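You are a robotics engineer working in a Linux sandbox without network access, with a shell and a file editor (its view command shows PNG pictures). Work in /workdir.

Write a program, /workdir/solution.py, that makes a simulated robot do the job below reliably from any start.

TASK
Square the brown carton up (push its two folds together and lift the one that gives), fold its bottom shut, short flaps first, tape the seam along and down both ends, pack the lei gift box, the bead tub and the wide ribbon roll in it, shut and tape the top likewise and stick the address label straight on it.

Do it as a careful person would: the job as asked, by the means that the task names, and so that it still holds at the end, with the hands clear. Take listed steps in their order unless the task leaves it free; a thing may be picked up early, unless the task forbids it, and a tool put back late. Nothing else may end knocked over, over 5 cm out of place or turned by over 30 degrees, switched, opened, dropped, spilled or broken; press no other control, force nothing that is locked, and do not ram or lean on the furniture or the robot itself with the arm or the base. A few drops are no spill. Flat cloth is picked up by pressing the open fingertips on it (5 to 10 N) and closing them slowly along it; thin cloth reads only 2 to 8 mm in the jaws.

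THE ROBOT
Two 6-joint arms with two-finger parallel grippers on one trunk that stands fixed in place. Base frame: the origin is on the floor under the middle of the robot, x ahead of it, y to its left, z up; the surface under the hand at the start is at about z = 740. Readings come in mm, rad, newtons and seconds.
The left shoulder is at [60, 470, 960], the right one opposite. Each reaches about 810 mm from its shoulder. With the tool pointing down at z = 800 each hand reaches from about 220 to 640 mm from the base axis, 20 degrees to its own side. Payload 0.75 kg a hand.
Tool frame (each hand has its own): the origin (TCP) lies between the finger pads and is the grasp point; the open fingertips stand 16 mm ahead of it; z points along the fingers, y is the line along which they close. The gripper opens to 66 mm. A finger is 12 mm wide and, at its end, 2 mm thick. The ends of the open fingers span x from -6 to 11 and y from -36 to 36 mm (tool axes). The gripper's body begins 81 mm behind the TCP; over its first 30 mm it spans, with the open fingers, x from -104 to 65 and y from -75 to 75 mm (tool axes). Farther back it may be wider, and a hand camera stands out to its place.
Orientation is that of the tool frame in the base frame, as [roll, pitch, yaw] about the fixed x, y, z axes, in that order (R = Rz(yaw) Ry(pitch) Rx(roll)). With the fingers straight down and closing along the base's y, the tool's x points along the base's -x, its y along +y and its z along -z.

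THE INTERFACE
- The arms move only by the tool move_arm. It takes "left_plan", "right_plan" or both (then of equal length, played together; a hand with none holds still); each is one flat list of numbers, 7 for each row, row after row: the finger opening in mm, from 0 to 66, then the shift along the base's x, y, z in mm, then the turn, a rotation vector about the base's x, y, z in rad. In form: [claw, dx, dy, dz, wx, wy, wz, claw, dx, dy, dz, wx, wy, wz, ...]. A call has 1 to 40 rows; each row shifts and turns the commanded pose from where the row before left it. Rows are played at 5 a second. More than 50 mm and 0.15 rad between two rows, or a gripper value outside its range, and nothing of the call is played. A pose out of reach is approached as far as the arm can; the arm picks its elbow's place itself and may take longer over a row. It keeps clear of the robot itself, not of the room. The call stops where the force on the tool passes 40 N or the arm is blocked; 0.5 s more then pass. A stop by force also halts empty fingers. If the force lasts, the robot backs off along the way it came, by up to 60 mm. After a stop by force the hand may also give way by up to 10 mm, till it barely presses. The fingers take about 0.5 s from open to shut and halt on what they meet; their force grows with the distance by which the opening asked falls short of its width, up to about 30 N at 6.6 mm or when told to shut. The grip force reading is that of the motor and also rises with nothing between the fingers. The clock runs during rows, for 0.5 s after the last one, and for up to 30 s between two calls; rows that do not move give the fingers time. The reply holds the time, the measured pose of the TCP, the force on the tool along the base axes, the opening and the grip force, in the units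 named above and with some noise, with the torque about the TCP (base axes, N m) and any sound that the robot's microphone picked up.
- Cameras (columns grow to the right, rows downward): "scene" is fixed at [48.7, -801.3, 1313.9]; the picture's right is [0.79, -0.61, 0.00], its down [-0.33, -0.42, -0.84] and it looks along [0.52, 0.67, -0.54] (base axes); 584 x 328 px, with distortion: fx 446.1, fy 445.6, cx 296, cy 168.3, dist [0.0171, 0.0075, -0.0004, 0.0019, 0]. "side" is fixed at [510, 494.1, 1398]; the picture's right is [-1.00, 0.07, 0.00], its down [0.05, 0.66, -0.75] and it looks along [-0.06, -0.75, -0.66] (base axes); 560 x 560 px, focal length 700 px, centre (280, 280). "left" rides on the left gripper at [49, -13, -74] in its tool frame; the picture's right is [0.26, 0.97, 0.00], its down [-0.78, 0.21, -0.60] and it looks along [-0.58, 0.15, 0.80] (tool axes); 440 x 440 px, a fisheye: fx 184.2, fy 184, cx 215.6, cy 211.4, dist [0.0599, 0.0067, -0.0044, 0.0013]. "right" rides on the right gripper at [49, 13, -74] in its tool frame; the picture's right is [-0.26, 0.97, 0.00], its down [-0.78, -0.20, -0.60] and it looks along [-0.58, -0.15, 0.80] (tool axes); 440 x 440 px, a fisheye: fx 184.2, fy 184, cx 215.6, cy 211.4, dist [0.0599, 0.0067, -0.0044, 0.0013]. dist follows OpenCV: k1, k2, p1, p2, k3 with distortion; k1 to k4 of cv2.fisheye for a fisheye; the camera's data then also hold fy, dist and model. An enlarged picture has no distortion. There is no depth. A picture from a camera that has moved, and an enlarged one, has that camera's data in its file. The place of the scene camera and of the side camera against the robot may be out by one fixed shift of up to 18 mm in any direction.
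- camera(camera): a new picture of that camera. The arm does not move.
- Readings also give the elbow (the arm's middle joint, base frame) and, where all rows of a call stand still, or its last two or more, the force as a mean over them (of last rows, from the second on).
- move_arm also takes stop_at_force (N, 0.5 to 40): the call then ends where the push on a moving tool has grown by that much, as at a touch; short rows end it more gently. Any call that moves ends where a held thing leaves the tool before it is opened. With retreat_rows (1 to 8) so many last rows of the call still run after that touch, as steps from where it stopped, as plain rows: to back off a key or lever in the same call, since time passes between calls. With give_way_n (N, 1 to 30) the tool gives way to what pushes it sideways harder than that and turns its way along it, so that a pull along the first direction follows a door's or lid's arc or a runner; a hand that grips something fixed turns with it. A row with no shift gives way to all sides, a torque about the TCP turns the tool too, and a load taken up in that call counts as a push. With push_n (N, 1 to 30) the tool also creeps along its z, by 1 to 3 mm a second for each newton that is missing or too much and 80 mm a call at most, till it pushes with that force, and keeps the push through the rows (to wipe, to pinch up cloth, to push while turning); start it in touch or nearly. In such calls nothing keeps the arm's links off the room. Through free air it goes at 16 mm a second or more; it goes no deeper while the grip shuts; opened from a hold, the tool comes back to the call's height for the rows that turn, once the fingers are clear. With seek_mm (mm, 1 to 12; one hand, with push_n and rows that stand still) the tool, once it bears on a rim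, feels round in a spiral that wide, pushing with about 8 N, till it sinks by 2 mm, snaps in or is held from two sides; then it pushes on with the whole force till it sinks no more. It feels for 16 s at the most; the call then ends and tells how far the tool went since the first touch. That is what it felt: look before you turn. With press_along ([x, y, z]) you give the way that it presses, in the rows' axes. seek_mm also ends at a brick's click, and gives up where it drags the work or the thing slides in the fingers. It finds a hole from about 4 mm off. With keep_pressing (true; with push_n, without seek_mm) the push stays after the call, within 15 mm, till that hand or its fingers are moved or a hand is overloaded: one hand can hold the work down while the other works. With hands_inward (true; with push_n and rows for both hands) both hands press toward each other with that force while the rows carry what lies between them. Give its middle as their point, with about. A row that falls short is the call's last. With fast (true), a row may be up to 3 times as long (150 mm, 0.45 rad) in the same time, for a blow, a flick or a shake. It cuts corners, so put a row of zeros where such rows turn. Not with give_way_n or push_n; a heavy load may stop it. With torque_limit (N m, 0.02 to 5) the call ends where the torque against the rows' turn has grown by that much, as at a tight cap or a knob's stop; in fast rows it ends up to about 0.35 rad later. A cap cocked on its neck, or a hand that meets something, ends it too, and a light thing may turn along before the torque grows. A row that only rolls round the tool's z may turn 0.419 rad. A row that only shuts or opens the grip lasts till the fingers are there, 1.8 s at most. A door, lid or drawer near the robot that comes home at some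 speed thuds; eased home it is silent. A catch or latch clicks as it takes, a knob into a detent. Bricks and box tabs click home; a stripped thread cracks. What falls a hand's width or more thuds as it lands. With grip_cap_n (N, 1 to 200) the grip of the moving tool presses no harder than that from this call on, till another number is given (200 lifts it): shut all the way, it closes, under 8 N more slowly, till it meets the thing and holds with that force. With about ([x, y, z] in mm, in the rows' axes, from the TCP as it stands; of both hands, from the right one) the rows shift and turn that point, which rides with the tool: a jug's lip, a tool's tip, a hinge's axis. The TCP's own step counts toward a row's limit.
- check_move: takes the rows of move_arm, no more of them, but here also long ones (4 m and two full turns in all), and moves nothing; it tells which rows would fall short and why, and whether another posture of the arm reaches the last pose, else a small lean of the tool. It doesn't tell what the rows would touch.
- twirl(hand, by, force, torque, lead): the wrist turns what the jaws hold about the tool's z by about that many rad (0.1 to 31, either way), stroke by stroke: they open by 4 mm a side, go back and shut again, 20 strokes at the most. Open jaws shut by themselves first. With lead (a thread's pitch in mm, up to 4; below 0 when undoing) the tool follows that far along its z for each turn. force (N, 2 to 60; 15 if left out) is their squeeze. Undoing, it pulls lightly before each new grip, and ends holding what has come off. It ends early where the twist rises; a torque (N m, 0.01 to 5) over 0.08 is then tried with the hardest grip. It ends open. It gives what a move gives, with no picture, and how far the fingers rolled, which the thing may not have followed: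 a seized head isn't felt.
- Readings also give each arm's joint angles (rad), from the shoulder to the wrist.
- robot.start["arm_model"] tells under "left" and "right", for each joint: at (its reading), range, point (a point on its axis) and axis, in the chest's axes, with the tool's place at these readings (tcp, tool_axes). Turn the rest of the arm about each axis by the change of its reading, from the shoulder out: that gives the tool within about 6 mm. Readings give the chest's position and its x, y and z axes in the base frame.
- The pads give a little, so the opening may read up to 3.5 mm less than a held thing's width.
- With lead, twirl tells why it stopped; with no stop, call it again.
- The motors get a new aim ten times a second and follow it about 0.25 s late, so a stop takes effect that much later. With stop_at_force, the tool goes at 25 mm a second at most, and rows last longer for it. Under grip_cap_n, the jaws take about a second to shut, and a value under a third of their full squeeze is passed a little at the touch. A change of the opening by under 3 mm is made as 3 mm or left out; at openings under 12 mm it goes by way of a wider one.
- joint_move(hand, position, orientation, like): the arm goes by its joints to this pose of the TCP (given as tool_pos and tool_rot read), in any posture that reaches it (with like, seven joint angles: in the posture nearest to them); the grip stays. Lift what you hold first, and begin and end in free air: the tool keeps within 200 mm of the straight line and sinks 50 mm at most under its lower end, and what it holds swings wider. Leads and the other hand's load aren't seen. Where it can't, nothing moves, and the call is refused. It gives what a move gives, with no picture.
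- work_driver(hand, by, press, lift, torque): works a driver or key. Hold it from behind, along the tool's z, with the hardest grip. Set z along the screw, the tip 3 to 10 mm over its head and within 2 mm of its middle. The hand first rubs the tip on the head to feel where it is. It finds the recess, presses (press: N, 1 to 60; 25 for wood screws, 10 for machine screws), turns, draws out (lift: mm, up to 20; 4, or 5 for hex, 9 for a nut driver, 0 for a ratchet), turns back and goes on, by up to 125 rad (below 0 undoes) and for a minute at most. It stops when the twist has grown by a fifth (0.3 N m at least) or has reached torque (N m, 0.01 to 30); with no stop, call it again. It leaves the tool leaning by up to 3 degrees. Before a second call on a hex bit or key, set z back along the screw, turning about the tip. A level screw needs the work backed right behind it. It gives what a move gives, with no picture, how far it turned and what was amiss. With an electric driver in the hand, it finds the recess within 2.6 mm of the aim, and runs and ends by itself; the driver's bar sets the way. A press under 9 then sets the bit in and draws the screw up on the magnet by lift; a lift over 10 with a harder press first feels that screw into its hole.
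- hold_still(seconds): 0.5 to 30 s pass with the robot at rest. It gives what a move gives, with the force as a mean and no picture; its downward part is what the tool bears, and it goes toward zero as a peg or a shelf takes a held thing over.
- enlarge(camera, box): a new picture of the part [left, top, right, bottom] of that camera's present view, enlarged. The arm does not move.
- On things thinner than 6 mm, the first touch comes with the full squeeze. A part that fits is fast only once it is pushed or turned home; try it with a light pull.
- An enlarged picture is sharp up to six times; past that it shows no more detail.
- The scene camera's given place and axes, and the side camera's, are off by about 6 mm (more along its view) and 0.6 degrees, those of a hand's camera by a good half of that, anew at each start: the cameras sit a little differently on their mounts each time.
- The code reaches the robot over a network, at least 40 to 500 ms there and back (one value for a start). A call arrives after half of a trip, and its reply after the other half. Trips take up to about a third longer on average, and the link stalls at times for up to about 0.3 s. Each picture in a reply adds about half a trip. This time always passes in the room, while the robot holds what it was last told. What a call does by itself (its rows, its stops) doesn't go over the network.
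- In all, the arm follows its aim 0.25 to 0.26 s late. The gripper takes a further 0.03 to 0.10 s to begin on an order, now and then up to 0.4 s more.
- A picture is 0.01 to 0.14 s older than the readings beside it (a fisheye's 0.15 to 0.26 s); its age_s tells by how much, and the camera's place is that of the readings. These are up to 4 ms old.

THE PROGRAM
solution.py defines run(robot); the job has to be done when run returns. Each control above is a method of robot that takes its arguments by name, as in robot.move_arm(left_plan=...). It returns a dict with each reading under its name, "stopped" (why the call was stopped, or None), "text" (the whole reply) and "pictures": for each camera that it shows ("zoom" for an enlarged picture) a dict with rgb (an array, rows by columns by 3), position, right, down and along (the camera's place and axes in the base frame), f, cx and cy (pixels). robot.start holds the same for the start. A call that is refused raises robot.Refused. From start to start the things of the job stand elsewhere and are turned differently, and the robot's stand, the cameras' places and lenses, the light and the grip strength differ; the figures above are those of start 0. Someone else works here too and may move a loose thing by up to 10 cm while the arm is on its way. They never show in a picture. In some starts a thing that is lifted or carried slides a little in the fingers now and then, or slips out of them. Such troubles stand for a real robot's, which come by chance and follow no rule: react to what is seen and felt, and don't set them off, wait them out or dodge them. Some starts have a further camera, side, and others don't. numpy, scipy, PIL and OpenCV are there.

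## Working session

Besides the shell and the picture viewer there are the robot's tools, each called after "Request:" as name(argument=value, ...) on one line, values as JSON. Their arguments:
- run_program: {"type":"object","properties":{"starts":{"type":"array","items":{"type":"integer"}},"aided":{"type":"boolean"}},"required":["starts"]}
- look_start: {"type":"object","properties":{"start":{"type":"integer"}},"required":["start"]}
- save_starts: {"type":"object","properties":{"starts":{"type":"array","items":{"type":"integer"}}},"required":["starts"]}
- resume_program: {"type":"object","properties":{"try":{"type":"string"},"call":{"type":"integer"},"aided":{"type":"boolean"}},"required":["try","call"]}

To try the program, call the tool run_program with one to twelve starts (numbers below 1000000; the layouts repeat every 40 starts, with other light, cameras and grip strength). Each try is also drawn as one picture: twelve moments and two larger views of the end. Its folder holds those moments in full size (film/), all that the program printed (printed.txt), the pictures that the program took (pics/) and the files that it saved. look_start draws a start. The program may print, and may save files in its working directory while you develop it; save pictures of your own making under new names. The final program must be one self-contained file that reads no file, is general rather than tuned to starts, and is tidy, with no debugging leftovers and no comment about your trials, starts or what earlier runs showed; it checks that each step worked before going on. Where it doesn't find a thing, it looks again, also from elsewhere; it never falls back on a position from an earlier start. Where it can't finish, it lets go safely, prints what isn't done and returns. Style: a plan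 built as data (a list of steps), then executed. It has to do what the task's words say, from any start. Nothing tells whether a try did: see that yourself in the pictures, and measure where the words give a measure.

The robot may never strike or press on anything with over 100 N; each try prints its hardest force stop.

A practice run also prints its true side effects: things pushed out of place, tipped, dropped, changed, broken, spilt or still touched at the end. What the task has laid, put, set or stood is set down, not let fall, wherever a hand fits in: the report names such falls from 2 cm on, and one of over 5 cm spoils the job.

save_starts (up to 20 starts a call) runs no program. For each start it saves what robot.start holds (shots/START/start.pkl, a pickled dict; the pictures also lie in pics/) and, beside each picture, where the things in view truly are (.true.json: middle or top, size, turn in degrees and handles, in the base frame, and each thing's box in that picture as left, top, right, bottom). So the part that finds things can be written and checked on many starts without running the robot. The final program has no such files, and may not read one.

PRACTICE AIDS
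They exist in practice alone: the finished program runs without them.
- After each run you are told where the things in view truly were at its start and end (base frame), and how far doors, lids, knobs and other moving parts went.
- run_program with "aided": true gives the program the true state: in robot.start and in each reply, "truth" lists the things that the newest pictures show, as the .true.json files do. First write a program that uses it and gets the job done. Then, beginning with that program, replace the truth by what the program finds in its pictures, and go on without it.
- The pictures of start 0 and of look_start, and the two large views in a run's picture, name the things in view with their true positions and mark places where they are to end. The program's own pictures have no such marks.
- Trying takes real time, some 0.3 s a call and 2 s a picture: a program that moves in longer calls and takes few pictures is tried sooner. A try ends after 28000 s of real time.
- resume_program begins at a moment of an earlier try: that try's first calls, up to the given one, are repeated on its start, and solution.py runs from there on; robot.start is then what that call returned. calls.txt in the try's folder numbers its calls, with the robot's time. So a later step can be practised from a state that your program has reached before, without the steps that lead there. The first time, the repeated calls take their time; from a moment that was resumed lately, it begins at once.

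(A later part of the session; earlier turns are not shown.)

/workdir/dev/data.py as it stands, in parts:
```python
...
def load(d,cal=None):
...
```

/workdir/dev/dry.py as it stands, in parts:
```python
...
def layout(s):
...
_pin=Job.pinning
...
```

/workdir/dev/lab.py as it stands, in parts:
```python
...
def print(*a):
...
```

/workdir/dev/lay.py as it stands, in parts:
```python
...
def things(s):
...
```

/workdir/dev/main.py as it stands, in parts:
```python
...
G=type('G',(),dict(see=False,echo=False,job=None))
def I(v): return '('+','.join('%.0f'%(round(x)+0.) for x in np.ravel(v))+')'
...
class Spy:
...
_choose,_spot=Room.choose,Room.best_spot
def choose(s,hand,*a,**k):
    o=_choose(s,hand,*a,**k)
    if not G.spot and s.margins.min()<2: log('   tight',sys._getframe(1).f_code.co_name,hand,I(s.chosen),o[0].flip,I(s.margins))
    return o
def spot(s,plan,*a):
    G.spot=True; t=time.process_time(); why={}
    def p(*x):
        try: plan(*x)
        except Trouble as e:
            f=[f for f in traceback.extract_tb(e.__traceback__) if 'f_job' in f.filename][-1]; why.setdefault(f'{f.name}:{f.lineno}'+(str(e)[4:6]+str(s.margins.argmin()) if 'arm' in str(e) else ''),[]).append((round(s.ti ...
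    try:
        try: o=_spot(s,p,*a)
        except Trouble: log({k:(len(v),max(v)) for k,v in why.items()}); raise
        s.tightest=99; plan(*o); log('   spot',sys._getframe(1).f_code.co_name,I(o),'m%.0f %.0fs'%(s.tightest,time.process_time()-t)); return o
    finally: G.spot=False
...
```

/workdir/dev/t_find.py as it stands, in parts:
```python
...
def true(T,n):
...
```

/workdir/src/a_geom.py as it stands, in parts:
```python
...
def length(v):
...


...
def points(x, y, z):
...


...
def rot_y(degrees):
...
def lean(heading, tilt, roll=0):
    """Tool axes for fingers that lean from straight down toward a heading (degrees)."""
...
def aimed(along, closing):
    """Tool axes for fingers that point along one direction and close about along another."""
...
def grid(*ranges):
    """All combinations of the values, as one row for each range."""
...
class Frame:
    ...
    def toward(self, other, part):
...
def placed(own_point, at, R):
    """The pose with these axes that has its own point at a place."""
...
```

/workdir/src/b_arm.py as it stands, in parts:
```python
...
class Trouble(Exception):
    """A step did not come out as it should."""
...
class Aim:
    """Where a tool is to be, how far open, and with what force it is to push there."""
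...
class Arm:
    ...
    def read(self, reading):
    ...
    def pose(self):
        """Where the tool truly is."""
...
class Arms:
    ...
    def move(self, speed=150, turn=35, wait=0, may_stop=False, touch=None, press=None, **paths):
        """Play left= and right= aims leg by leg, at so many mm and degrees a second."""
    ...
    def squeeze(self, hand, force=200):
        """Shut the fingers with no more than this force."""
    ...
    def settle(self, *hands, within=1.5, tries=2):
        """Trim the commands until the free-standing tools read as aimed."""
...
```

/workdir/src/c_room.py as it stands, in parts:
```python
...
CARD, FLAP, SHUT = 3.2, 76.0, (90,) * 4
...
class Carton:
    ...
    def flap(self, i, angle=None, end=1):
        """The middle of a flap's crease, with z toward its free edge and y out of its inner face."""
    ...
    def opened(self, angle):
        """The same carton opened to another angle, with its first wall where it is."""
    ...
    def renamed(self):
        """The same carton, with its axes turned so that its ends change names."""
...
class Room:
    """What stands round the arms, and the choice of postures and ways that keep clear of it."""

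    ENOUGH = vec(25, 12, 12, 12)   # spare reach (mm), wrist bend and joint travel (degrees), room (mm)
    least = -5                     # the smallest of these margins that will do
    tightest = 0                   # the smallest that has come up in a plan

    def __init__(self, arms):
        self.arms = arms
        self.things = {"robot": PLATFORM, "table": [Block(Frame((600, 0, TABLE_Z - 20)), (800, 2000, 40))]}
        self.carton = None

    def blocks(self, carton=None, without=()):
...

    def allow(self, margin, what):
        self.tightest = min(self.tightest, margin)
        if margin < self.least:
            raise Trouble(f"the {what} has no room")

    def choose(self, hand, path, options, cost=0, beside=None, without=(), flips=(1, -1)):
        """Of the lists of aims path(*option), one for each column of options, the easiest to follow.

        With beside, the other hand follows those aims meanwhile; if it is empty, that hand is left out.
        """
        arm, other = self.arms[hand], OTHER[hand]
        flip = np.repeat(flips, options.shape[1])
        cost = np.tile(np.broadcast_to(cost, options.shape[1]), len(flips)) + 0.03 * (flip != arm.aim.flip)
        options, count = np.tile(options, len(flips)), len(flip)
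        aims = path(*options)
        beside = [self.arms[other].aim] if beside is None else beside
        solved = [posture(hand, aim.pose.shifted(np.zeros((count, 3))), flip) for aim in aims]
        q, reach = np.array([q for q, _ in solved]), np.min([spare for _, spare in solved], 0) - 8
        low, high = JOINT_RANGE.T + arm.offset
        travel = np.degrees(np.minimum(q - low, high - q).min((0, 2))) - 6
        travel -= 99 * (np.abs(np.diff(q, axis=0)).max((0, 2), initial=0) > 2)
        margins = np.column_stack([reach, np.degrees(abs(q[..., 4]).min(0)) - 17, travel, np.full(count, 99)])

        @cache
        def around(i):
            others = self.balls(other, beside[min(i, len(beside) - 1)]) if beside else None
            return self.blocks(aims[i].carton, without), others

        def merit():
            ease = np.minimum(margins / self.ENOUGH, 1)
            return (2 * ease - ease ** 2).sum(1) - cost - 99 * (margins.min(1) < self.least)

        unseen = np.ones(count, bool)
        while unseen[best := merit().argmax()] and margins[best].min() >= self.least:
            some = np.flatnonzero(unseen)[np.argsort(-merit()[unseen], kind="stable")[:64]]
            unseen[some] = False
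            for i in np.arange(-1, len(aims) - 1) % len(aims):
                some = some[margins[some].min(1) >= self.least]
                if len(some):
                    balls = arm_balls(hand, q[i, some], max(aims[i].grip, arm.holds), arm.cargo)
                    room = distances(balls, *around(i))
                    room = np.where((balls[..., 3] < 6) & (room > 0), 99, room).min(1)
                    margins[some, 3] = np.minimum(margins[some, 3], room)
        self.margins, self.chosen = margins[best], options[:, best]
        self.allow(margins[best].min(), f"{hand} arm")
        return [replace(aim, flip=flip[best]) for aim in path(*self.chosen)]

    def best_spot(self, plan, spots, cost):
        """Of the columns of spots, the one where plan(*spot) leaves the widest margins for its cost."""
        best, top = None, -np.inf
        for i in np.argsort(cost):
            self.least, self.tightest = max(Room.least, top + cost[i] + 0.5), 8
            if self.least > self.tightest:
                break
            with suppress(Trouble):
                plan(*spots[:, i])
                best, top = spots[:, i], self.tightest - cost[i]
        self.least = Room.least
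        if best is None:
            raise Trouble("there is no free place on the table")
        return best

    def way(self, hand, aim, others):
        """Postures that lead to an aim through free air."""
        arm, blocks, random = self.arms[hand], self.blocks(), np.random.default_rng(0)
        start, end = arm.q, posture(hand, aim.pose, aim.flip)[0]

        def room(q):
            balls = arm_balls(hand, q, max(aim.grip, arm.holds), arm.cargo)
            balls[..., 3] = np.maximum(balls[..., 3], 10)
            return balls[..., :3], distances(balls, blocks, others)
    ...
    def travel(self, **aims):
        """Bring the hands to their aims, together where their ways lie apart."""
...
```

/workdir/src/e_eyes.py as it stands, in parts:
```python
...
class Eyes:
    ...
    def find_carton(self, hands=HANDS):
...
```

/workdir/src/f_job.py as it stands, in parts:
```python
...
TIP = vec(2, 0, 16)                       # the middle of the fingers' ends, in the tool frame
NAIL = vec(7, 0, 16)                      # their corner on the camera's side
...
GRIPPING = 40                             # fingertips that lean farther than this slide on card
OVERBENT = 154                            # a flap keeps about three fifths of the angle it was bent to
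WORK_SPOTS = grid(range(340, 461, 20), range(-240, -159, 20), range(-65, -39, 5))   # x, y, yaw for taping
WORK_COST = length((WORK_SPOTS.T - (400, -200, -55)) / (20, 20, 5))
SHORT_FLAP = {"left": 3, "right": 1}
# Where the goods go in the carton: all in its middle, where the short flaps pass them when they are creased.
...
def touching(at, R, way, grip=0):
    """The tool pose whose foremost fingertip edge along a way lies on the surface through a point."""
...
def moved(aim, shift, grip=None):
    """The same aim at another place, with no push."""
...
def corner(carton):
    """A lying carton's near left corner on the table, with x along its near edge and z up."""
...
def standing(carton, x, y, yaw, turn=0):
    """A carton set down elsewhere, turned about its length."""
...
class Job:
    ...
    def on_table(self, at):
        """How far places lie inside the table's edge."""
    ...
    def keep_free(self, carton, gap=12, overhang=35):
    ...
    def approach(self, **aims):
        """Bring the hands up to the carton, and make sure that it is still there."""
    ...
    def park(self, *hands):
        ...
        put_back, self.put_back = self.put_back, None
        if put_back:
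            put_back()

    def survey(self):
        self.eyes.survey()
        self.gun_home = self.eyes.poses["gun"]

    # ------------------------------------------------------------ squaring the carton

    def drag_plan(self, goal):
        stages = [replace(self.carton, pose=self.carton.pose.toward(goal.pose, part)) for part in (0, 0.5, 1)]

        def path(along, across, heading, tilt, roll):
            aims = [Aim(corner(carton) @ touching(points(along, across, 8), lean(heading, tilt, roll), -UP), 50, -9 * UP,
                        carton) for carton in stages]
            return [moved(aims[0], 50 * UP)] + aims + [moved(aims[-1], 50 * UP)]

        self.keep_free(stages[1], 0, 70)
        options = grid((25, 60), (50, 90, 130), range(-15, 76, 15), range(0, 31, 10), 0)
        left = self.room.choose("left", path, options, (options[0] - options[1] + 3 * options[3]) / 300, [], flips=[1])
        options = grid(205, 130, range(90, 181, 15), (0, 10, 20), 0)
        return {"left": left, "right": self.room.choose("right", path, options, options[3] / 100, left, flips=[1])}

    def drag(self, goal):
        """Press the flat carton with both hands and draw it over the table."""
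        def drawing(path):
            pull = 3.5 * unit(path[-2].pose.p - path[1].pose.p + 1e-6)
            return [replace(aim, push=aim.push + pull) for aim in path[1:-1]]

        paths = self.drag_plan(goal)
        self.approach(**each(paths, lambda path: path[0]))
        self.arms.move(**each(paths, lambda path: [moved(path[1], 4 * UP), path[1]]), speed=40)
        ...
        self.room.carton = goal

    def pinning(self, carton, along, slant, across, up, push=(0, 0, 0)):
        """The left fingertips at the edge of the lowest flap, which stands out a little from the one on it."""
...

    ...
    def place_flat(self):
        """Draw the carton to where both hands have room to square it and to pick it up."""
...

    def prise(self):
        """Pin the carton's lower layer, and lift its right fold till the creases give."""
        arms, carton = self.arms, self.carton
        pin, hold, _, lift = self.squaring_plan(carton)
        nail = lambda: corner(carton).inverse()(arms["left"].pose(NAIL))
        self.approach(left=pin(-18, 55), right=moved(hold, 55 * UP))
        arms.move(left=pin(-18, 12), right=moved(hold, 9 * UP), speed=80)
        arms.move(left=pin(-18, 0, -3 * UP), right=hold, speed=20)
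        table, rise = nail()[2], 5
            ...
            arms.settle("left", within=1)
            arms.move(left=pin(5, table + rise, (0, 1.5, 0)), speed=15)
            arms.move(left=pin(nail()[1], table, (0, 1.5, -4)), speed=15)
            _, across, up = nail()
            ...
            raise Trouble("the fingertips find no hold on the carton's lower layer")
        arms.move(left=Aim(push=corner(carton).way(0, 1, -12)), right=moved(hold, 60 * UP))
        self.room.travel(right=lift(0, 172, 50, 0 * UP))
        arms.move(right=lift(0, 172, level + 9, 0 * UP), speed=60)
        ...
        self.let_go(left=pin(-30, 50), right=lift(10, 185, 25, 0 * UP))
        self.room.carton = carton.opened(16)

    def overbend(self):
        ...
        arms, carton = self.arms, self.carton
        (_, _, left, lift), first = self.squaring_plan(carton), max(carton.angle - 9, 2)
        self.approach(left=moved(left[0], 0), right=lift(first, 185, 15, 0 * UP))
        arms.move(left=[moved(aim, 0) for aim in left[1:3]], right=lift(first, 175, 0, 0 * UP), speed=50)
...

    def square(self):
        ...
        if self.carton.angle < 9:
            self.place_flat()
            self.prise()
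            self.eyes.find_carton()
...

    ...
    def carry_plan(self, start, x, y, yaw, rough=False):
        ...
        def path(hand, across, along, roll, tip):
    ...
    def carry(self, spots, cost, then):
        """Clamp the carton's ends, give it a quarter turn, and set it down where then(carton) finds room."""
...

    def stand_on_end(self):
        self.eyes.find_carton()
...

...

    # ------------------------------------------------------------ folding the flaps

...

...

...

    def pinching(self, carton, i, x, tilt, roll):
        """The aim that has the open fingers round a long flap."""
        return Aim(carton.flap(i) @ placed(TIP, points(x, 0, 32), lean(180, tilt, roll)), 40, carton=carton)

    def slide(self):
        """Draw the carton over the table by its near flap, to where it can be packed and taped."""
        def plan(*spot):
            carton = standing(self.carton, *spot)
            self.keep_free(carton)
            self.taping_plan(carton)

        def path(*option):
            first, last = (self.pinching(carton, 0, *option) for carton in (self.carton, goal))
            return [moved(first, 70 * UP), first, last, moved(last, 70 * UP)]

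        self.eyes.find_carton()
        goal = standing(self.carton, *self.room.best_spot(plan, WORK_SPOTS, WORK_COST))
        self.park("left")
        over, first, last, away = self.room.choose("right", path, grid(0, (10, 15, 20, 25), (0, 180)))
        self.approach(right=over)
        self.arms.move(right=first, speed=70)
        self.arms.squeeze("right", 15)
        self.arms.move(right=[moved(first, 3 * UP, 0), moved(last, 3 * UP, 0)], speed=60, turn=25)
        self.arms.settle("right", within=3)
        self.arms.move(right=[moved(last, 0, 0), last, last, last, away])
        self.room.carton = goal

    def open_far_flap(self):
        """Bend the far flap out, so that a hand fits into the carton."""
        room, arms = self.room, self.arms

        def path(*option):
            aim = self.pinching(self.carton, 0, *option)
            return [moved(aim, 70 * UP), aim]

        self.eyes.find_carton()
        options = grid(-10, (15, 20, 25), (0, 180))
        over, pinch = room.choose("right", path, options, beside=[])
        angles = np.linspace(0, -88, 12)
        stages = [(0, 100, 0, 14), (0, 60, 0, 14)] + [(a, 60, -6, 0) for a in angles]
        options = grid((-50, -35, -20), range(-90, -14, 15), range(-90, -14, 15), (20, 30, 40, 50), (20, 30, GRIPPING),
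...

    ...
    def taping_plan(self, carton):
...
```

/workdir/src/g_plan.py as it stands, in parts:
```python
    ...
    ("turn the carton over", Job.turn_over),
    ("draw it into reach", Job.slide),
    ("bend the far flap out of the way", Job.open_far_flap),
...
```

```bash
cd /workdir && cat > /tmp/pl.py <<'E'
import sys; sys.path.insert(0,'/workdir/dev')
from main import *
import json,glob
for s in (0,4,6,10,11,13,15,20,25,27,30,39):
    j,r=pickle.load(open(f'/workdir/tmp/lay{s}.pkl','rb')); P=j.eyes.poses
    print(s,*[n[:3]+I([*P[n].p[:2],P[n].yaw]) for n in('carton','table','leaflet','label','gun')],'tray'+I([*j.room.things['tray'][0].pose.p[:2],j.room.things['tray'][0].pose.yaw]))
o=[]
for s in range(40):
    T={}
    for f in glob.glob(f'/workdir/shots/{s}/pics/*.true.json')+glob.glob(f'/workdir/shots/{s}/*.true.json'):
        d=json.load(open(f)); T.update({t['name']:t for t in (d if isinstance(d,list) else d['things'])})
    t=T.get('address label'); o.append(f'{s}:'+(I(t['centre'][:2]) if t else '?'))
print(*o)
E
python3 /tmp/pl.py
```

```text
0 car(459,-285,-106) tab(244,-376,0) lea(648,-300,0) lab(536,22,1) gun(458,-618,1) tray(381,82,177)
4 car(341,-143,-109) tab(188,-268,0) lea(600,-188,10) lab(528,141,13) gun(416,-540,-14) tray(330,167,179)
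6 car(470,-268,-90) tab(240,-148,0) lea(676,-168,6) lab(543,78,-4) gun(448,-535,-11) tray(385,75,-175)
10 car(383,-202,-63) tab(192,-328,0) lea(604,-328,10) lab(525,58,-13) gun(406,-612,2) tray(339,190,-96)
11 car(461,-319,-105) tab(240,-372,0) lea(684,-328,2) lab(526,13,32) gun(468,-592,2) tray(352,52,-81)
13 car(482,-304,-67) tab(296,-176,0) lea(732,-300,-4) lab(565,-17,-7) gun(522,-612,-7) tray(415,119,-86)
15 car(476,-229,-112) tab(296,-356,0) lea(744,-208,-8) lab(588,99,12) gun(521,-496,-23) tray(414,149,-86)
20 car(396,-128,-80) tab(204,-256,0) lea(648,-120,-4) lab(504,164,6) gun(408,-436,-20) tray(349,280,-169)
25 car(412,-200,-128) tab(244,-232,1) lea(688,-100,-4) lab(543,107,4) gun(442,-544,11) tray(368,137,-77)
27 car(370,-132,-94) tab(200,-80,0) lea(660,-116,-14) lab(532,173,30) gun(390,-404,3) tray(331,258,-9)
30 car(454,-265,-105) tab(300,-140,0) lea(672,-100,14) lab(621,134,24) gun(524,-554,-9) tray(430,107,-166)
39 car(407,-286,-105) tab(188,-392,0) lea(600,-300,0) lab(485,22,0) gun(403,-619,1) tray(337,90,-99)
0:(539,20) 1:(549,123) 2:(539,120) 3:(605,178) 4:(526,146) 5:(596,155) 6:(549,78) 7:(551,183) 8:(503,145) 9:(508,86) 10:(524,61) 11:(528,13) 12:(634,91) 13:(562,-22) 14:(584,51) 15:(589,95) 16:(626,151) 17:(539,120) 18:(572,158) 19:(546,106) 20:(502,163) 21:(570,138) 22:(560,62) 23:(514,70) 24:(569,97) 25:(546,100) 26:(552,188) 27:(531,171) 28:(546,129) 29:(520,204) 30:(611,129) 31:(555,121) 32:(555,154) 33:(537,118) 34:(549,131) 35:(554,129) 36:(577,149) 37:(535,173) 38:(546,133) 39:(489,20)
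```

```bash
cd /workdir && cat > /tmp/ed.py <<'E'
import re
p='/workdir/src/f_job.py'; s=open(p).read()
def between(a,b,new):
    global s
    i=s.index(a); j=s.index(b,i); s=s[:i]+new+s[j:]
def rep(a,b):
    global s
    assert s.count(a)==1,(a,s.count(a)); s=s.replace(a,b)
between('    def pinching(self, carton, i, x, tilt, roll):','    def open_far_flap','')
rep('''    # ------------------------------------------------------------ squaring the carton
''','''    # ------------------------------------------------------------ moving the carton over the table
''')
between('    def pinning(self','    def prise(self):','''    def pinching(self, carton, i, x, tilt, roll):
        """The aim that has the open fingers round a standing carton's long flap."""
        return Aim(carton.flap(i) @ placed(TIP, points(x, 0, 32), lean(180, tilt, roll)), 40, carton=carton)

    def slide_plan(self, goal):
        def path(tilt, roll):
            if goal.pose.R[2, 2] > 0.5:
                aims = [self.pinching(carton, 0, 0, tilt, roll) for carton in stages]
            else:
                hold = placed(TIP, vec(30, 0, 36), rot_y(90) @ lean(0, tilt - 15, roll))
                aims = [Aim(carton.flap(1, 0) @ hold, 50, carton=carton) for carton in stages]
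            first, last = (moved(aim, aim.pose.way(0, 0, -70)) for aim in aims[::2])
            return [first] + aims + [last]

        stages = self.stages_to(goal)
        return self.room.choose("right", path, grid(range(0, 31, 5), (0, 180)), beside=[])

    def slide(self, goal):
        """Pinch a flap of the squared carton and draw it over the table."""
        over, *way, away = self.slide_plan(goal)
        self.park("left")
        self.approach(right=over)
        self.arms.move(right=way[0], speed=70)
        self.arms.squeeze("right", 15)
        self.arms.move(right=[moved(aim, 3 * UP, 0) for aim in way], speed=60, turn=25)
        self.arms.settle("right", within=3)
        self.arms.move(right=[moved(way[-1], 0, 0)] + way[-1:] * 3 + [away])
        self.room.carton = goal

    def bring(self, spots, then, best=None, leeway=(60, 60, 12)):
        """Draw the carton to a spot where then(carton) finds room: near the best one, or else near where it is."""
        def plan(x, y, yaw, moving):
            carton = standing(self.carton, x, y, yaw)
            if moving:
                self.keep_free(carton, 12, 90 if flat else 35)
            then(carton)
            if moving:
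                (self.drag_plan if flat else self.slide_plan)(carton)

        for attempt in range(5):
            here, flat = vec(*self.carton.pose.p[:2], self.carton.pose.yaw), self.carton.angle < 9
            choices = np.c_[[*here, 0], np.r_[spots, np.ones_like(spots[:1])]]
            cost = length((choices[:3].T - (best or here)) / leeway) + choices[3] * (2 + 3 * attempt)
            *spot, moving = self.room.best_spot(plan, choices, cost)
            if not moving:
                return
            (self.drag if flat else self.slide)(standing(self.carton, *spot))
            self.eyes.find_carton()
        raise Trouble("the carton does not slide")

    # ------------------------------------------------------------ squaring the carton

    def pin_plan(self, carton):
        """How the left hand pins the lowest flap, which stands out a little from the one on it,
        and how the right holds the flat carton till then."""
        def pin(along, slant, across, up, forward=0, down=0):
            pose = placed(NAIL, points(along, across, up), aimed(points(slant, 0.48, -1), (0, 1, 0)))
            return Aim(frame @ pose, 0, frame.way(0, forward, -down), carton)

        def on_top(heading, tilt):
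            return [Aim(frame @ touching(vec(200, 160, 11), lean(heading, tilt), -UP), 60, -10 * UP, carton)]

        room, frame, options = self.room, corner(carton), grid((95, 80, 65), (0.25, 0.4, 0.55, 0.68))
        room.allow(self.on_table(frame(80, -18, 0)) - 14, "left hand")
        left = room.choose("left", lambda *o: [pin(*o, 5, 4), pin(*o, -18, 4)], options, options[1] - options[0] / 100,
                           [], flips=[1])
        along, slant = room.chosen
        hold, = room.choose("right", on_top, grid((150, 180), (0, 15)), 0, left, flips=[1])
        return partial(pin, along, slant), 0.8 * PIN_MOMENT / along, hold

    def inside_plan(self, carton):
        """How the left hand reaches into the carton, once it gapes, to hold its lower wall down."""
        def path(along, *way):
            return [Aim(corner(carton) @ touching(points(along, across, up), lean(*way), -UP), 0, carton=carton)
                    for across, up in ((-25, 42), (-5, 12), (12, 8), (12, 3), (17, 3))]

        options = grid((110, 95, 80, 65), range(30, 91, 15), (36, 44, 52), range(-30, 91, 20))
        *way_in, on, _ = self.room.choose("left", path, options, -options[0] / 100, [], flips=[1])
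        return way_in + [replace(on, push=-PIN_MOMENT / self.room.chosen[0] * UP)]

    def lift_plan(self, carton):
        """How the right hand's lower finger gets under the wall that rises."""
        def lift(heading, roll, angle, reach, up=0, push=(-2, 0, 0)):
            at = vec(217, 22, 4 + up) + rot_y(-angle) @ (reach, 0, -3)
            return Aim(frame @ placed(points(0, -np.sign(roll) * 25, TIP[2]), at, lean(heading, 48, roll)), 50, frame.way(push))

        frame, options = corner(carton), grid(range(160, 221, 10), (90, -90))
        self.room.choose("right", lambda *o: [lift(*o, *stage) for stage in ((0, 180), (45, 140), (90, 133), (130, 133))],
                         options, abs(options.T - (180, 90)) @ (0.015, 0.002), [], ("carton",), [1])
        return partial(lift, *self.room.chosen)

    def squaring_plan(self, carton):
        self.keep_free(carton.opened(130), 6, 99)
        inside = self.on_table(corner(carton)((356, 389), 22, 0))
        self.room.allow(max(inside.min(), -inside.max()) - 12, "right hand")
        for plan in (self.pin_plan, self.lift_plan):
            plan(carton)
        self.inside_plan(carton.opened(GAPING))

''')
rep('''    def drag_plan(self, goal):
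        stages = [replace(self.carton, pose=self.carton.pose.toward(goal.pose, part)) for part in (0, 0.5, 1)]

''','''    def stages_to(self, goal):
        stages = [replace(self.carton, pose=self.carton.pose.toward(goal.pose, part)) for part in (0, 0.5, 1)]
        self.keep_free(stages[1], 0, 99)
        return stages

    def drag_plan(self, goal):
''')
rep("        self.keep_free(stages[1], 0, 70)\n","        stages = self.stages_to(goal)\n")
rep("        pin, hold, _, lift = self.squaring_plan(carton)\n","        (pin, force, hold), lift = self.pin_plan(carton), self.lift_plan(carton)\n")
rep("pin(-18, 0, -3 * UP)","pin(-18, 0, down=3)")
rep("table + rise, (0, 1.5, 0))","table + rise, 1.5)")
rep("table, (0, 1.5, -4))","table, 1.5, 4)")
rep("way(0, 1, -12))","way(0, 1, -force))")
rep("        self.room.travel(right=lift(0, 172, 50","        level -= 4 * (self.on_table(corner(carton)(356, 22, 0)) < 0)\n        self.room.travel(right=lift(0, 172, 50")
rep("carton.opened(16)","carton.opened(GAPING)")
rep("        (_, _, left, lift), first = self.squaring_plan(carton), max(carton.angle - 9, 2)\n","        left, lift, first = self.inside_plan(carton), self.lift_plan(carton), max(carton.angle - 9, 2)\n")
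rep("            self.place_flat()\n","            self.bring(grid(range(380, 531, 10), range(-400, -119, 10), range(-120, -74, 5)), self.squaring_plan)\n")
rep("OVERBENT = 154 ","GAPING, PIN_MOMENT = 16, 1500             # how far it stays open once prised; what holds it down then (N mm)\nOVERBENT = 154 ")
between('    def stand_on_end','    # ------------------------------------------------------------ folding','''    def turning_plan(self, carton):
        self.carry_plan(carton, *carton.pose.p[:2], carton.pose.yaw, rough=True)

    def stand_on_end(self):
        self.eyes.find_carton()
        if self.carton.pose.R[2, 2] < 0.5:
            self.bring(TURNING_SPOTS, self.turning_plan)
            self.carry(WORK_SPOTS, length((WORK_SPOTS.T - WORK_SPOT) / WORK_LEEWAY),
                       lambda carton: self.taping_plan(carton.renamed()))

    def turn_over(self):
        for _ in range(2):
            self.eyes.find_carton()
            cost = length((TURNING_SPOTS.T - (*self.carton.pose.p[:2], self.carton.pose.yaw)) / (50, 50, 15))
            if self.carton.pose.R[2, 2] < 0.5:
                self.carry(TURNING_SPOTS, cost, lambda carton: None)
            elif self.carton.upper == SHUT:
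                self.carry(TURNING_SPOTS, cost, self.turning_plan)

    def draw_into_reach(self):
        self.eyes.find_carton()
        self.bring(WORK_SPOTS, self.taping_plan, WORK_SPOT, WORK_LEEWAY)

''')
rep('WORK_COST = length((WORK_SPOTS.T - (400, -200, -55)) / (20, 20, 5))\n','WORK_SPOT, WORK_LEEWAY = (400, -200, -55), (20, 20, 5)\nTURNING_SPOTS = grid(range(340, 501, 20), range(-350, -99, 25), range(-110, -49, 10))\n')
open(p,'w').write(s)
p='/workdir/src/g_plan.py'; s=open(p).read(); rep('Job.slide','Job.draw_into_reach'); open(p,'w').write(s)
p='/workdir/src/c_room.py'; s=open(p).read(); rep('.min((0, 2))) - 6','.min((0, 2))) - 7'); open(p,'w').write(s)
E
python3 /tmp/ed.py; cat > dev/ed.py <<'E'
"""with Ed('f_job') as e: e.rep(a,b); e.between(a,b,new)"""
class Ed:
    def __init__(s,n): s.p=f'/workdir/{n}' if '.' in n else f'/workdir/src/{n}.py'; s.s=open(s.p).read()
    def __enter__(s): return s
    def __exit__(s,t,*a):
        if t is None: open(s.p,'w').write(s.s)
    def rep(s,a,b,n=1): assert s.s.count(a)==n,(a,s.s.count(a)); s.s=s.s.replace(a,b)
    def between(s,a,b,new): assert s.s.count(a)==1,a; i=s.s.index(a); j=s.s.index(b,i) if b else len(s.s); s.s=s.s[:i]+new+s.s[j:]
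E
time UNTIL=4 python3 dev/dry.py 13 39 10 11 0 4 | cut -c1-1200
```

```text
Traceback (most recent call last):
  File "/workdir/dev/dry.py", line 31, in <module>
    _pin=Job.pinning
         ^^^^^^^^^^^
AttributeError: type object 'Job' has no attribute 'pinning'. Did you mean: 'pinching'?

real	0m0.386s
user	0m0.355s
sys	0m0.032s
```

```bash
cd /workdir && PYTHONPATH=dev python3 - <<'E'
from ed import *
with Ed('dev/dry.py') as e:
    e.between('_pin=Job.pinning','_order=','''_pin=Job.pin_plan
def pin(s,c):
    p,*r=_pin(s,c); return (lambda a,u,f=0,down=0:p(a,u+3*(down==4),f,down),*r)
Job.pin_plan=pin
''')
E
time UNTIL=4 python3 dev/dry.py 13 39 10 11 0 4 | cut -c1-1200
```

```text
#### 13
[1] [2] {'pin_plan:225le0': (556, (-20, '(530,-320,-100,1)')), 'keep_free:93': (2934, (-5, '(530,-300,-120,1)')), 'pin_plan:224': (657, (-5, '(450,-390,-90,1)')), 'pin_plan:225le2': (163, (-5, '(480,-310,-105,1)')), 'squaring_plan:255': (226, (-5, '(460,-400,-105,1)')), 'drag_plan:144le0': (58, (-18, '(470,-310,-100,1)')), 'drag_plan:144le2': (8, (-18, '(450,-310,-95,1)')), 'lift_plan:248ri3': (33, (-7, '(420,-330,-115,1)')), 'lift_plan:248ri2': (4, (-10, '(410,-290,-115,1)')), 'lift_plan:248ri1': (2, (-6, '(410,-270,-120,1)'))}; TROUBLE there is no free place on the table ['square:312', 'bring:204', 'spot:78', 'best_spot:213']; ABORT; 
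#### 39
[1] [2] spot bring (407,-286,-105,0) m-1 14s; pin 0.0 -2.0 5 5.0 3.0; tight inside_plan left (65,60,36,10) 1 (42,14,4,-1); [3] spot bring (380,-225,-100,1) m-4 11s; tight slide_plan right (15,180) 1 (267,27,29,-4); spot bring (380,-225,-100,0) m-4 7s; spot carry (420,-200,-55) m-4 3s; tight carry_plan left (40,0,150,9) -1 (48,20,2,-4); END t421 00:10; 
#### 10
[1] [2] spot bring (400,-240,-105,1) m-5 15s; tight drag_plan left (25,130,60,30,0) 1 (25,23,1,12); spot bring (400,-240,-105,0) m-5 14s; tight pin_plan left (65,1) 1 (101,-5,14,-1); pin 0.0 -2.0 5 5.0 3.0; tight inside_plan left (65,60,36,10) 1 (87,7,12,-1); [3] spot bring (420,-175,-100,1) m-4 13s; tight slide_plan right (15,180) 1 (247,29,28,-4); spot bring (420,-175,-100,0) m-4 9s; spot carry (420,-200,-55) m-4 3s; tight carry_plan left (40,0,150,9) -1 (50,21,2,-4); END t432 00:11; 
#### 11
[1] [2] spot bring (461,-319,-105,0) m-5 18s; tight pin_plan left (65,1) 1 (14,8,-5,20); pin -0.0 -2.0 5 5.0 3.0; BAD left (-63,68,42,-9,30,42) (-63,68,42,-9,30,42) ['square:313', 'prise:283']; tight inside_plan left (65,60,52,70) 1 (28,5,-4,0); [3] spot bring (440,-250,-90,1) m-4 11s; tight slide_plan right (15,0) 1 (233,31,46,-4); spot bring (440,-250,-90,0) m-2 7s; spot carry (420,-200,-55) m-2 2s; tight carry_plan left (40,0,150,9) -1 (34,16,-1,-2); END t376 00:11; 
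#### 0
[1] [2] spot bring (459,-285,-106,0) m-1 16s; pin 0.0 -2.0 5 5.0 3.0; tight inside_plan left (65,45,36,10) 1 (30,10,1,-1); [3] spot bring (420,-200,-100,1) m-4 13s; tight slide_plan right (15,0) 1 (223,29,43,-4); spot bring (420,-200,-100,0) m-2 7s; spot carry (420,-200,-55) m-2 3s; tight carry_plan left (40,0,150,9) -1 (35,20,-1,-2); END t402 00:12; 
#### 4
[1] [2] spot bring (400,-260,-105,1) m-2 18s; spot bring (400,-260,-105,0) m-2 16s; tight pin_plan left (65,1) 1 (83,-2,11,-1); pin -0.0 -2.0 5 5.0 3.0; tight inside_plan left (65,60,36,10) 1 (69,10,9,-1); [3] spot bring (418,-194,-105,0) m-2 14s; spot carry (460,-240,-60) m-2 3s; tight carry_plan left (20,0,210,9) -1 (44,28,-2,2); tight carry_plan right (20,0,60,9) 1 (41,69,0,22); END t384 00:12; 
real	2m12.057s
user	4m3.975s
sys	0m0.418s
```

```bash
cd /workdir && PYTHONPATH=dev python3 - <<'E'
from ed import *
with Ed('f_job') as e:
    e.between('    def pinching(self','    def slide(self','''    def pinching(self, carton, i, x, tilt, roll, reach=32):
        """The aim that has the open fingers round a flap."""
        return Aim(carton.flap(i) @ placed(TIP, points(x, 0, reach), lean(180, tilt, roll)), 40, carton=carton)

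    def slide_plan(self, goal):
        def path(reach, *hold):
            first, last = (self.pinching(carton, lying, *hold, FLAP + 24) for carton in stages[::2])
            return [first] + [self.pinching(carton, lying, *hold, reach) for carton in stages] + [last]

        stages, lying = self.stages_to(goal), int(goal.pose.R[2, 2] < 0.5)
        options = (grid((44, 50, 56), (-40, -20, 0), range(40, 61, 5), (0, 180)) if lying else
                   grid(32, 0, range(10, 26, 5), (0, 180)))
        return self.room.choose("right", path, options, options[0] / 20, [])

''')
    e.rep('grid((25, 60), (50, 90, 130), range(-15, 76, 15), range(0, 31, 10), 0)','grid((28, 60), (35, 80, 130), range(-15, 76, 15), (0, 12, 24, 36), 0)')
    e.rep('options[1] - options[0] / 100','options[1] - options[0] / 50')
    e.rep('-options[0] / 100, [], flips=[1])','-options[0] / 30, [], flips=[1])')
    e.rep('leeway=(60, 60, 12)','leeway=(300, 300, 80)')
    e.rep('choices[3] * (2 + 3 * attempt)','choices[3] * (0.6 + attempt)')
    e.rep('(400, -200, -55), (20, 20, 5)','(400, -200, -55), (50, 50, 12)')
    e.rep('/ (50, 50, 15))','/ (250, 250, 80))')
with Ed('c_room') as e:
    e.between('    least = -5 ','\n    def __init__(self, arms)','''    LEAST = -5                     # the smallest of these margins that will do
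    strain, limit = 0, np.inf      # how awkward a plan is so far, and from where on it is given up
''')
    e.between('    def allow','    def choose','''    def strains(self, margins, enough=12):
        return (np.maximum(1 - margins / enough, 0) ** 2).sum(-1) + 99 * (margins.min(-1) < self.LEAST)

    def allow(self, margin, what):
        self.bear(self.strains(vec(margin)), what)

    def bear(self, strain, what):
        self.strain += strain
        if strain >= 99 or self.strain > self.limit:
            raise Trouble(f"the {what} has no room")

''')
    e.rep('np.broadcast_to(cost, options','np.broadcast_to(cost - np.min(cost), options')
    e.between('        def merit():','            unseen[some] = False','''        unseen, strains = np.ones(count, bool), lambda: self.strains(margins, self.ENOUGH) + cost
        while unseen[best := strains().argmin()] and margins[best].min() >= self.LEAST:
            some = np.flatnonzero(unseen)[np.argsort(strains()[unseen], kind="stable")[:64]]
''')
    e.rep('.min(1) >= self.least]','.min(1) >= self.LEAST]')
    e.rep('self.allow(margins[best].min(), f"{hand} arm")','self.bear(strains()[best], f"{hand} arm")')
    e.between('    def best_spot','    def way(','''    def best_spot(self, plan, spots, cost):
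        """Of the columns of spots, one where plan(*spot) is easy for its cost: sought at random, and round the best."""
        scaled = spots.T / np.ptp(spots, axis=1)
        untried = [cost.argmin(), *np.random.default_rng(0).permutation(len(cost))]
        best, idle = None, 0
        while untried and (best is None or idle < 160):
            i = untried.pop(0 if best is None or idle % 3 else length(scaled[untried] - scaled[best]).argmin())
            self.strain, idle = 0, idle + (cost[i] < self.limit)
            with suppress(Trouble):
                self.bear(cost[i], "carton")
                plan(*spots[:, i])
                best, idle, self.limit = i, 0, self.strain - 0.02
        self.limit = np.inf
        if best is None:
            raise Trouble("there is no free place on the table")
        return spots[:, best]

''')
with Ed('dev/main.py') as e:
    e.rep('(round(s.tightest),I(x))','(-round(s.strain,1),I(x))')
    e.rep('s.tightest=99; plan','s.strain=0; plan'); e.rep("'m%.0f %.0fs'%(s.tightest,","'s%.1f %.0fs'%(s.strain,")
E
time UNTIL=4 python3 dev/dry.py 13 39 10 11 0 4 | cut -c1-1200
```

```text
#### 13
[1] [2] {'pin_plan:222le0': (557, (np.float64(-111.4), '(460,-350,-95,1)')), 'keep_free:93': (2934, (np.float64(-101.9), '(510,-290,-80,1)')), 'pin_plan:222le2': (163, (np.float64(-103.6), '(430,-330,-115,1)')), 'squaring_plan:252': (226, (np.float64(-102.2), '(460,-390,-105,1)')), 'pin_plan:221': (657, (np.float64(-102.0), '(450,-360,-90,1)')), 'lift_plan:245ri3': (33, (np.float64(-105.0), '(420,-300,-115,1)')), 'drag_plan:144le0': (4, (np.float64(-118.6), '(440,-320,-115,1)')), 'drag_plan:144le2': (62, (np.float64(-111.8), '(420,-290,-110,1)')), 'lift_plan:245ri1': (2, (np.float64(-107.3), '(410,-270,-120,1)')), 'lift_plan:245ri2': (4, (np.float64(-108.5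), '(410,-290,-115,1)'))}; TROUBLE there is no free place on the table ['square:309', 'bring:201', 'spot:78', 'best_spot:217']; ABORT; 
#### 39
[1] [2] spot bring (407,-286,-105,0) s5.3 2s; pin 0.0 -2.0 5 5.0 3.0; tight inside_plan left (80,45,36,30) 1 (39,9,3,-1); [3] spot bring (400,-200,-90,1) s3.8 7s; tight slide_plan right (56,0,50,180) 1 (380,13,9,-3); spot bring (400,-200,-90,0) s1.6 0s; spot carry (420,-220,-55) s2.4 3s; tight carry_plan left (40,0,150,9) -1 (97,18,10,-2); tight carry_plan right (40,0,150,-9) 1 (72,68,2,12); END t443 00:13; 
#### 10
[1] [2] spot bring (400,-240,-105,1) s10.8 13s; spot bring (400,-240,-105,0) s7.9 1s; tight pin_plan left (65,1) 1 (101,-5,14,-1); pin -0.0 -2.0 5 5.0 3.0; tight inside_plan left (110,30,36,50) 1 (61,4,7,-4); TROUBLE the left arm finds no free way ['square:314', 'find_carton:286', 'look_at:107', 'travel:259', 'way:251']; ABORT; 
#### 11
[1] [2] spot bring (461,-319,-105,0) s7.9 2s; tight pin_plan left (65,1) 1 (14,8,-5,20); pin -0.0 -2.0 5 5.0 3.0; BAD left (-63,68,42,-9,30,42) (-63,68,42,-9,30,42) ['square:310', 'prise:280']; tight inside_plan left (65,60,52,70) 1 (28,5,-4,0); [3] spot bring (440,-250,-70,1) s1.7 6s; tight slide_plan right (50,-40,50,180) -1 (370,11,10,1); spot bring (440,-250,-70,0) s0.4 0s; spot carry (440,-220,-55) s1.4 3s; END t384 00:13; 
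#### 0
[1] [2] spot bring (459,-285,-106,0) s5.3 3s; pin 0.0 -2.0 5 5.0 3.0; tight inside_plan left (80,60,44,-30) 1 (33,7,0,-1); [3] spot bring (440,-225,-70,1) s1.7 6s; tight slide_plan right (44,-40,50,180) -1 (342,9,10,-1); spot bring (440,-225,-70,0) s0.3 0s; spot carry (440,-220,-55) s1.3 4s; END t406 00:14; 
#### 4
[1] [2] spot bring (400,-270,-105,1) s7.5 3s; spot bring (400,-270,-105,0) s6.3 2s; tight pin_plan left (65,1) 1 (74,0,10,-1); pin -0.0 -2.0 5 5.0 3.0; tight inside_plan left (110,30,36,50) 1 (34,9,1,-4); TROUBLE the left arm finds no free way ['square:314', 'find_carton:286', 'look_at:107', 'travel:259', 'way:251']; ABORT; 
real	0m47.816s
user	1m28.043s
sys	0m0.309s
```

```bash
cd /workdir && PYTHONPATH=dev python3 - <<'E'
from ed import *
with Ed('f_job') as e:
    e.between('        options = grid((28, 60), (35','    def drag(self','''        paths, options = {}, grid((28, 60), (35, 80, 130), range(-15, 76, 15), (0, 12, 24, 36), 0)
        if abs(goal.pose.yaw - self.carton.pose.yaw) > 0.01:
            paths["left"] = self.room.choose("left", path, options, options.T @ (1, -1, 0, 3, 0) / 300, [], flips=[1])
        options = grid(205 if paths else 180, 126, range(90, 181, 15), (0, 10, 20), 0)
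        paths["right"] = self.room.choose("right", path, options, options.T @ (0, 0, -1, 3, 0) / 300,
                                          paths.get("left", []), flips=[1])
        return paths

''')
    e.rep('"""Press the flat carton with both hands and draw it over the table."""','"""Press the flat carton and draw it over the table; it takes both hands to turn it."""')
    e.rep('''            self.bring(grid(range(380, 531, 10), range(-400, -119, 10), range(-120, -74, 5)), self.squaring_plan)
''','''            places = range(380, 531, 10), range(-400, -119, 10)
            self.bring(grid(*places, self.carton.pose.yaw), lambda carton: self.room.allow(
                695 - length(corner(carton)(28, 35, 0) - SHOULDER["left"]), "left arm"))
            self.bring(grid(*places, range(-120, -74, 5)), self.squaring_plan)
''')
    e.between('        def path(along, *way):','    def lift_plan','''        def path(along, *way):
            aims = [Aim(corner(carton) @ touching(points(along, across, up), lean(*way), -UP), 0, carton=carton)
                    for across, up in ((-25, 42), (-5, 12), (12, 8), (12, 3), (17, 3))]
            return aims + [replace(aims[3], carton=carton.opened(angle)) for angle in range(30, 131, 20)]

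        options = grid((110, 95, 80, 65), range(30, 91, 15), (36, 44, 52), range(-30, 91, 20))
        *way_in, on = self.room.choose("left", path, options, -options[0] / 30, [], flips=[1])[:4]
        return way_in + [replace(on, push=-PIN_MOMENT / self.room.chosen[0] * UP)]

''')
with Ed('c_room') as e:
    e.rep('spots.T / np.ptp(spots, axis=1)','spots.T / (np.ptp(spots, axis=1) + 1)')
with Ed('dev/main.py') as e:
    e.rep('(-round(s.strain,1),I(x))','(-round(s.strain),I(x))')
E
time UNTIL=4 python3 dev/dry.py 13 39 10 11 0 4 6 15 20 25 27 30| sed 's/pin -*0.0 -2.0 5 5.0 3.0; //' | cut -c1-900
cat > /tmp/t.py <<'E'
import sys; sys.path.insert(0,'/workdir/dev')
from dry import *
j,r=layout(10); G.spot=True; c=standing(j.carton,400,-240,-105); f=corner(c)
for al in(95,65):
  for sl in(.25,.4,.55,.68):
    with suppress(Trouble): j.room.choose('left',lambda z:[Aim(f@placed(NAIL,points(al+z,a,4),aimed(points(sl+z,.48,-1),(0,1,0))),0,carton=c) for a in(5,-18)],grid(0),0,[],flips=[1])
    print(al,sl,j.room.margins)
E
python3 /tmp/t.py
```

```text
#### 13
[1] [2] spot bring (430,-240,-67,1) s0.0 1s; TROUBLE the right arm finds no free way ['square:314', 'bring:208', 'find_carton:286', 'look_at:107', 'travel:259', 'way:251']; ABORT; 
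#### 39
[1] [2] spot bring (407,-286,-105,0) s0.3 0s; spot bring (410,-260,-110,1) s10.9 5s; spot bring (410,-260,-110,0) s8.0 2s; tight inside_plan left (65,60,52,30) 1 (106,-1,10,-3); TROUBLE the left arm finds no free way ['square:321', 'find_carton:286', 'look_at:107', 'travel:259', 'way:251']; ABORT; 
#### 10
[1] [2] spot bring (383,-202,-63,0) s0.0 0s; {'keep_free:93': (3864, (-102, '(480,-400,-80,1)')), 'pin_plan:225le2': (397, (-103, '(420,-290,-90,1)')), 'pin_plan:225le0': (310, (-111, '(430,-300,-75,1)')), 'pin_plan:225le1': (31, (-103, '(390,-250,-100,1)')), 'lift_plan:249ri3': (18, (-111, '(390,-350,-110,1)')), 'lift_plan:249ri2': (4, (-111, '(380,-320,-115,1)')), 'pin_plan:225le3': (15, (-112, '(410,-240,-95,1)')), 'inside_plan:239le2': (3, (-110, '(400,-340,-105,1)'))}; TROUBLE there is no free place on the table ['square:316', 'bring:204', 'spot:78', 'best_spot:217']; ABORT; 
#### 11
[1] [2] spot bring (390,-290,-105,1) s0.0 0s; spot bring (390,-290,-105,0) s0.0 0s; spot bring (450,-280,-105,1) s6.7 6s; spot bring (450,-280,-105,0) s5.4 3s; tight pin_plan left (80,1) 1 (33,8,2,12); tight inside_plan left (95,60,52,30) 1 (43,4,0,-3); [3] spot bring (440,-250,-70,1) s2.6 6s; tight slide_plan right (44,0,45,180) -1 (354,10,8,-5); spot bring (440,-250,-70,0) s0.4 0s; spot carry (440,-220,-55) s1.4 4s; END t418 00:15; 
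#### 0
[1] [2] spot bring (440,-260,-106,1) s0.0 0s; spot bring (440,-260,-106,0) s0.0 0s; spot bring (440,-260,-106,0) s5.6 4s; tight inside_plan left (80,75,52,30) 1 (55,17,2,-1); [3] spot bring (360,-175,-90,1) s2.5 9s; tight slide_plan right (56,0,50,180) 1 (340,19,13,-3); spot bring (360,-175,-90,0) s0.3 0s; spot carry (440,-220,-55) s1.3 4s; END t437 00:15; 
#### 4
[1] [2] spot bring (341,-143,-109,0) s0.0 0s; spot bring (410,-320,-110,1) s14.4 4s; tight drag_plan left (28,35,75,36,0) 1 (16,3,-3,1); spot bring (410,-320,-110,0) s8.8 2s; tight pin_plan left (65,1) 1 (26,9,-1,22); tight inside_plan left (65,60,52,30) 1 (51,0,1,-3); TROUBLE the left arm finds no free way ['square:321', 'find_carton:286', 'look_at:107', 'travel:259', 'way:251']; ABORT; 
#### 6
[1] [2] spot bring (470,-250,-90,1) s0.0 0s; spot bring (470,-250,-90,0) s0.0 0s; spot bring (470,-250,-90,0) s5.6 5s; tight inside_plan left (65,60,52,30) 1 (52,18,1,-3); TROUBLE the left arm finds no free way ['square:321', 'find_carton:286', 'look_at:107', 'travel:259', 'way:251']; ABORT; 
#### 15
[1] [2] spot bring (476,-229,-112,0) s0.0 0s; spot bring (480,-210,-105,1) s2.8 9s; spot bring (480,-210,-105,0) s2.0 1s; tight inside_plan left (110,75,52,70) 1 (62,14,3,0); [3] spot bring (480,-150,-80,1) s0.3 6s; spot bring (480,-150,-80,0) s0.3 0s; spot carry (420,-240,-60) s1.2 3s; END t446 00:15; 
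#### 20
[1] [2] spot bring (396,-128,-80,0) s0.0 0s; spot bring (460,-150,-100,1) s1.5 11s; spot bring (460,-150,-100,0) s1.0 0s; tight inside_plan left (110,75,52,70) 1 (110,18,11,0); TROUBLE the left arm finds no free way ['square:321', 'find_carton:286', 'look_at:107', 'travel:259', 'way:251']; ABORT; 
#### 25
[1] [2] spot bring (412,-200,-128,0) s0.0 0s; spot bring (450,-210,-110,1) s2.0 10s; spot bring (450,-210,-110,0) s1.4 0s; tight inside_plan left (110,75,52,70) 1 (85,10,7,0); [3] spot bring (440,-125,-80,1) s2.2 13s; tight slide_plan right (50,0,45,180) -1 (275,11,19,-3); spot bring (440,-125,-80,0) s0.3 0s; spot carry (440,-220,-55) s1.4 4s; END t416 00:16; 
#### 27
[1] [2] spot bring (370,-132,-94,0) s0.0 0s; spot bring (460,-150,-100,1) s1.5 14s; spot bring (460,-150,-100,0) s1.0 0s; tight inside_plan left (110,75,52,70) 1 (110,18,11,0); TROUBLE the left arm finds no free way ['square:321', 'find_carton:286', 'look_at:107', 'travel:259', 'way:251']; ABORT; 
#### 30
[1] [2] spot bring (450,-250,-105,1) s0.0 0s; spot bring (450,-250,-105,0) s0.0 0s; spot bring (440,-230,-115,1) s3.5 8s; spot bring (440,-230,-115,0) s2.5 1s; tight inside_plan left (110,75,52,70) 1 (80,6,5,0); [3] spot bring (420,-150,-90,1) s2.5 6s; tight slide_plan right (56,0,50,180) 1 (274,14,19,-3); spot bring (420,-150,-90,0) s0.3 0s; spot carry (440,-220,-55) s1.4 3s; END t441 00:16; 
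95 0.25 [ 42.3  21.7   4.8 -16.7]
95 0.4 [ 61.8   9.9   8.3 -13. ]
95 0.55 [77.6 -0.3 10.3 -9. ]
95 0.68 [88.3 -7.6 11.2 99. ]
65 0.25 [67.2 16.3  9.9 -8.9]
65 0.4 [86.3  5.  12.7 -5.2]
65 0.55 [101.4  -4.9  14.2  -1.3]
65 0.68 [111.5 -11.4  14.8  99. ]
real	1m41.540s
user	3m10.795s
sys	0m0.462s
```

```bash
cd /workdir && ls shots/10 shots/10/pics shots/4/pics | head -40; python3 tools_mont.py tmp/m.png 2 1.3 shots/10/pics/*scene.png shots/4/pics/*scene.png $(ls shots/10/pics/*side.png shots/4/pics/*side.png shots/39/pics/*side.png 2>/dev/null | head -2)
```

```text
shots/10:
pics
start.pkl

shots/10/pics:
000_left.json
000_left.png
000_left.true.json
000_right.json
000_right.png
000_right.true.json
000_scene.json
000_scene.png
000_scene.true.json
000_side.json
000_side.png
000_side.true.json

shots/4/pics:
000_left.json
000_left.png
000_left.true.json
000_right.json
000_right.png
000_right.true.json
000_scene.json
000_scene.png
000_scene.true.json
000_side.json
000_side.png
000_side.true.json
```

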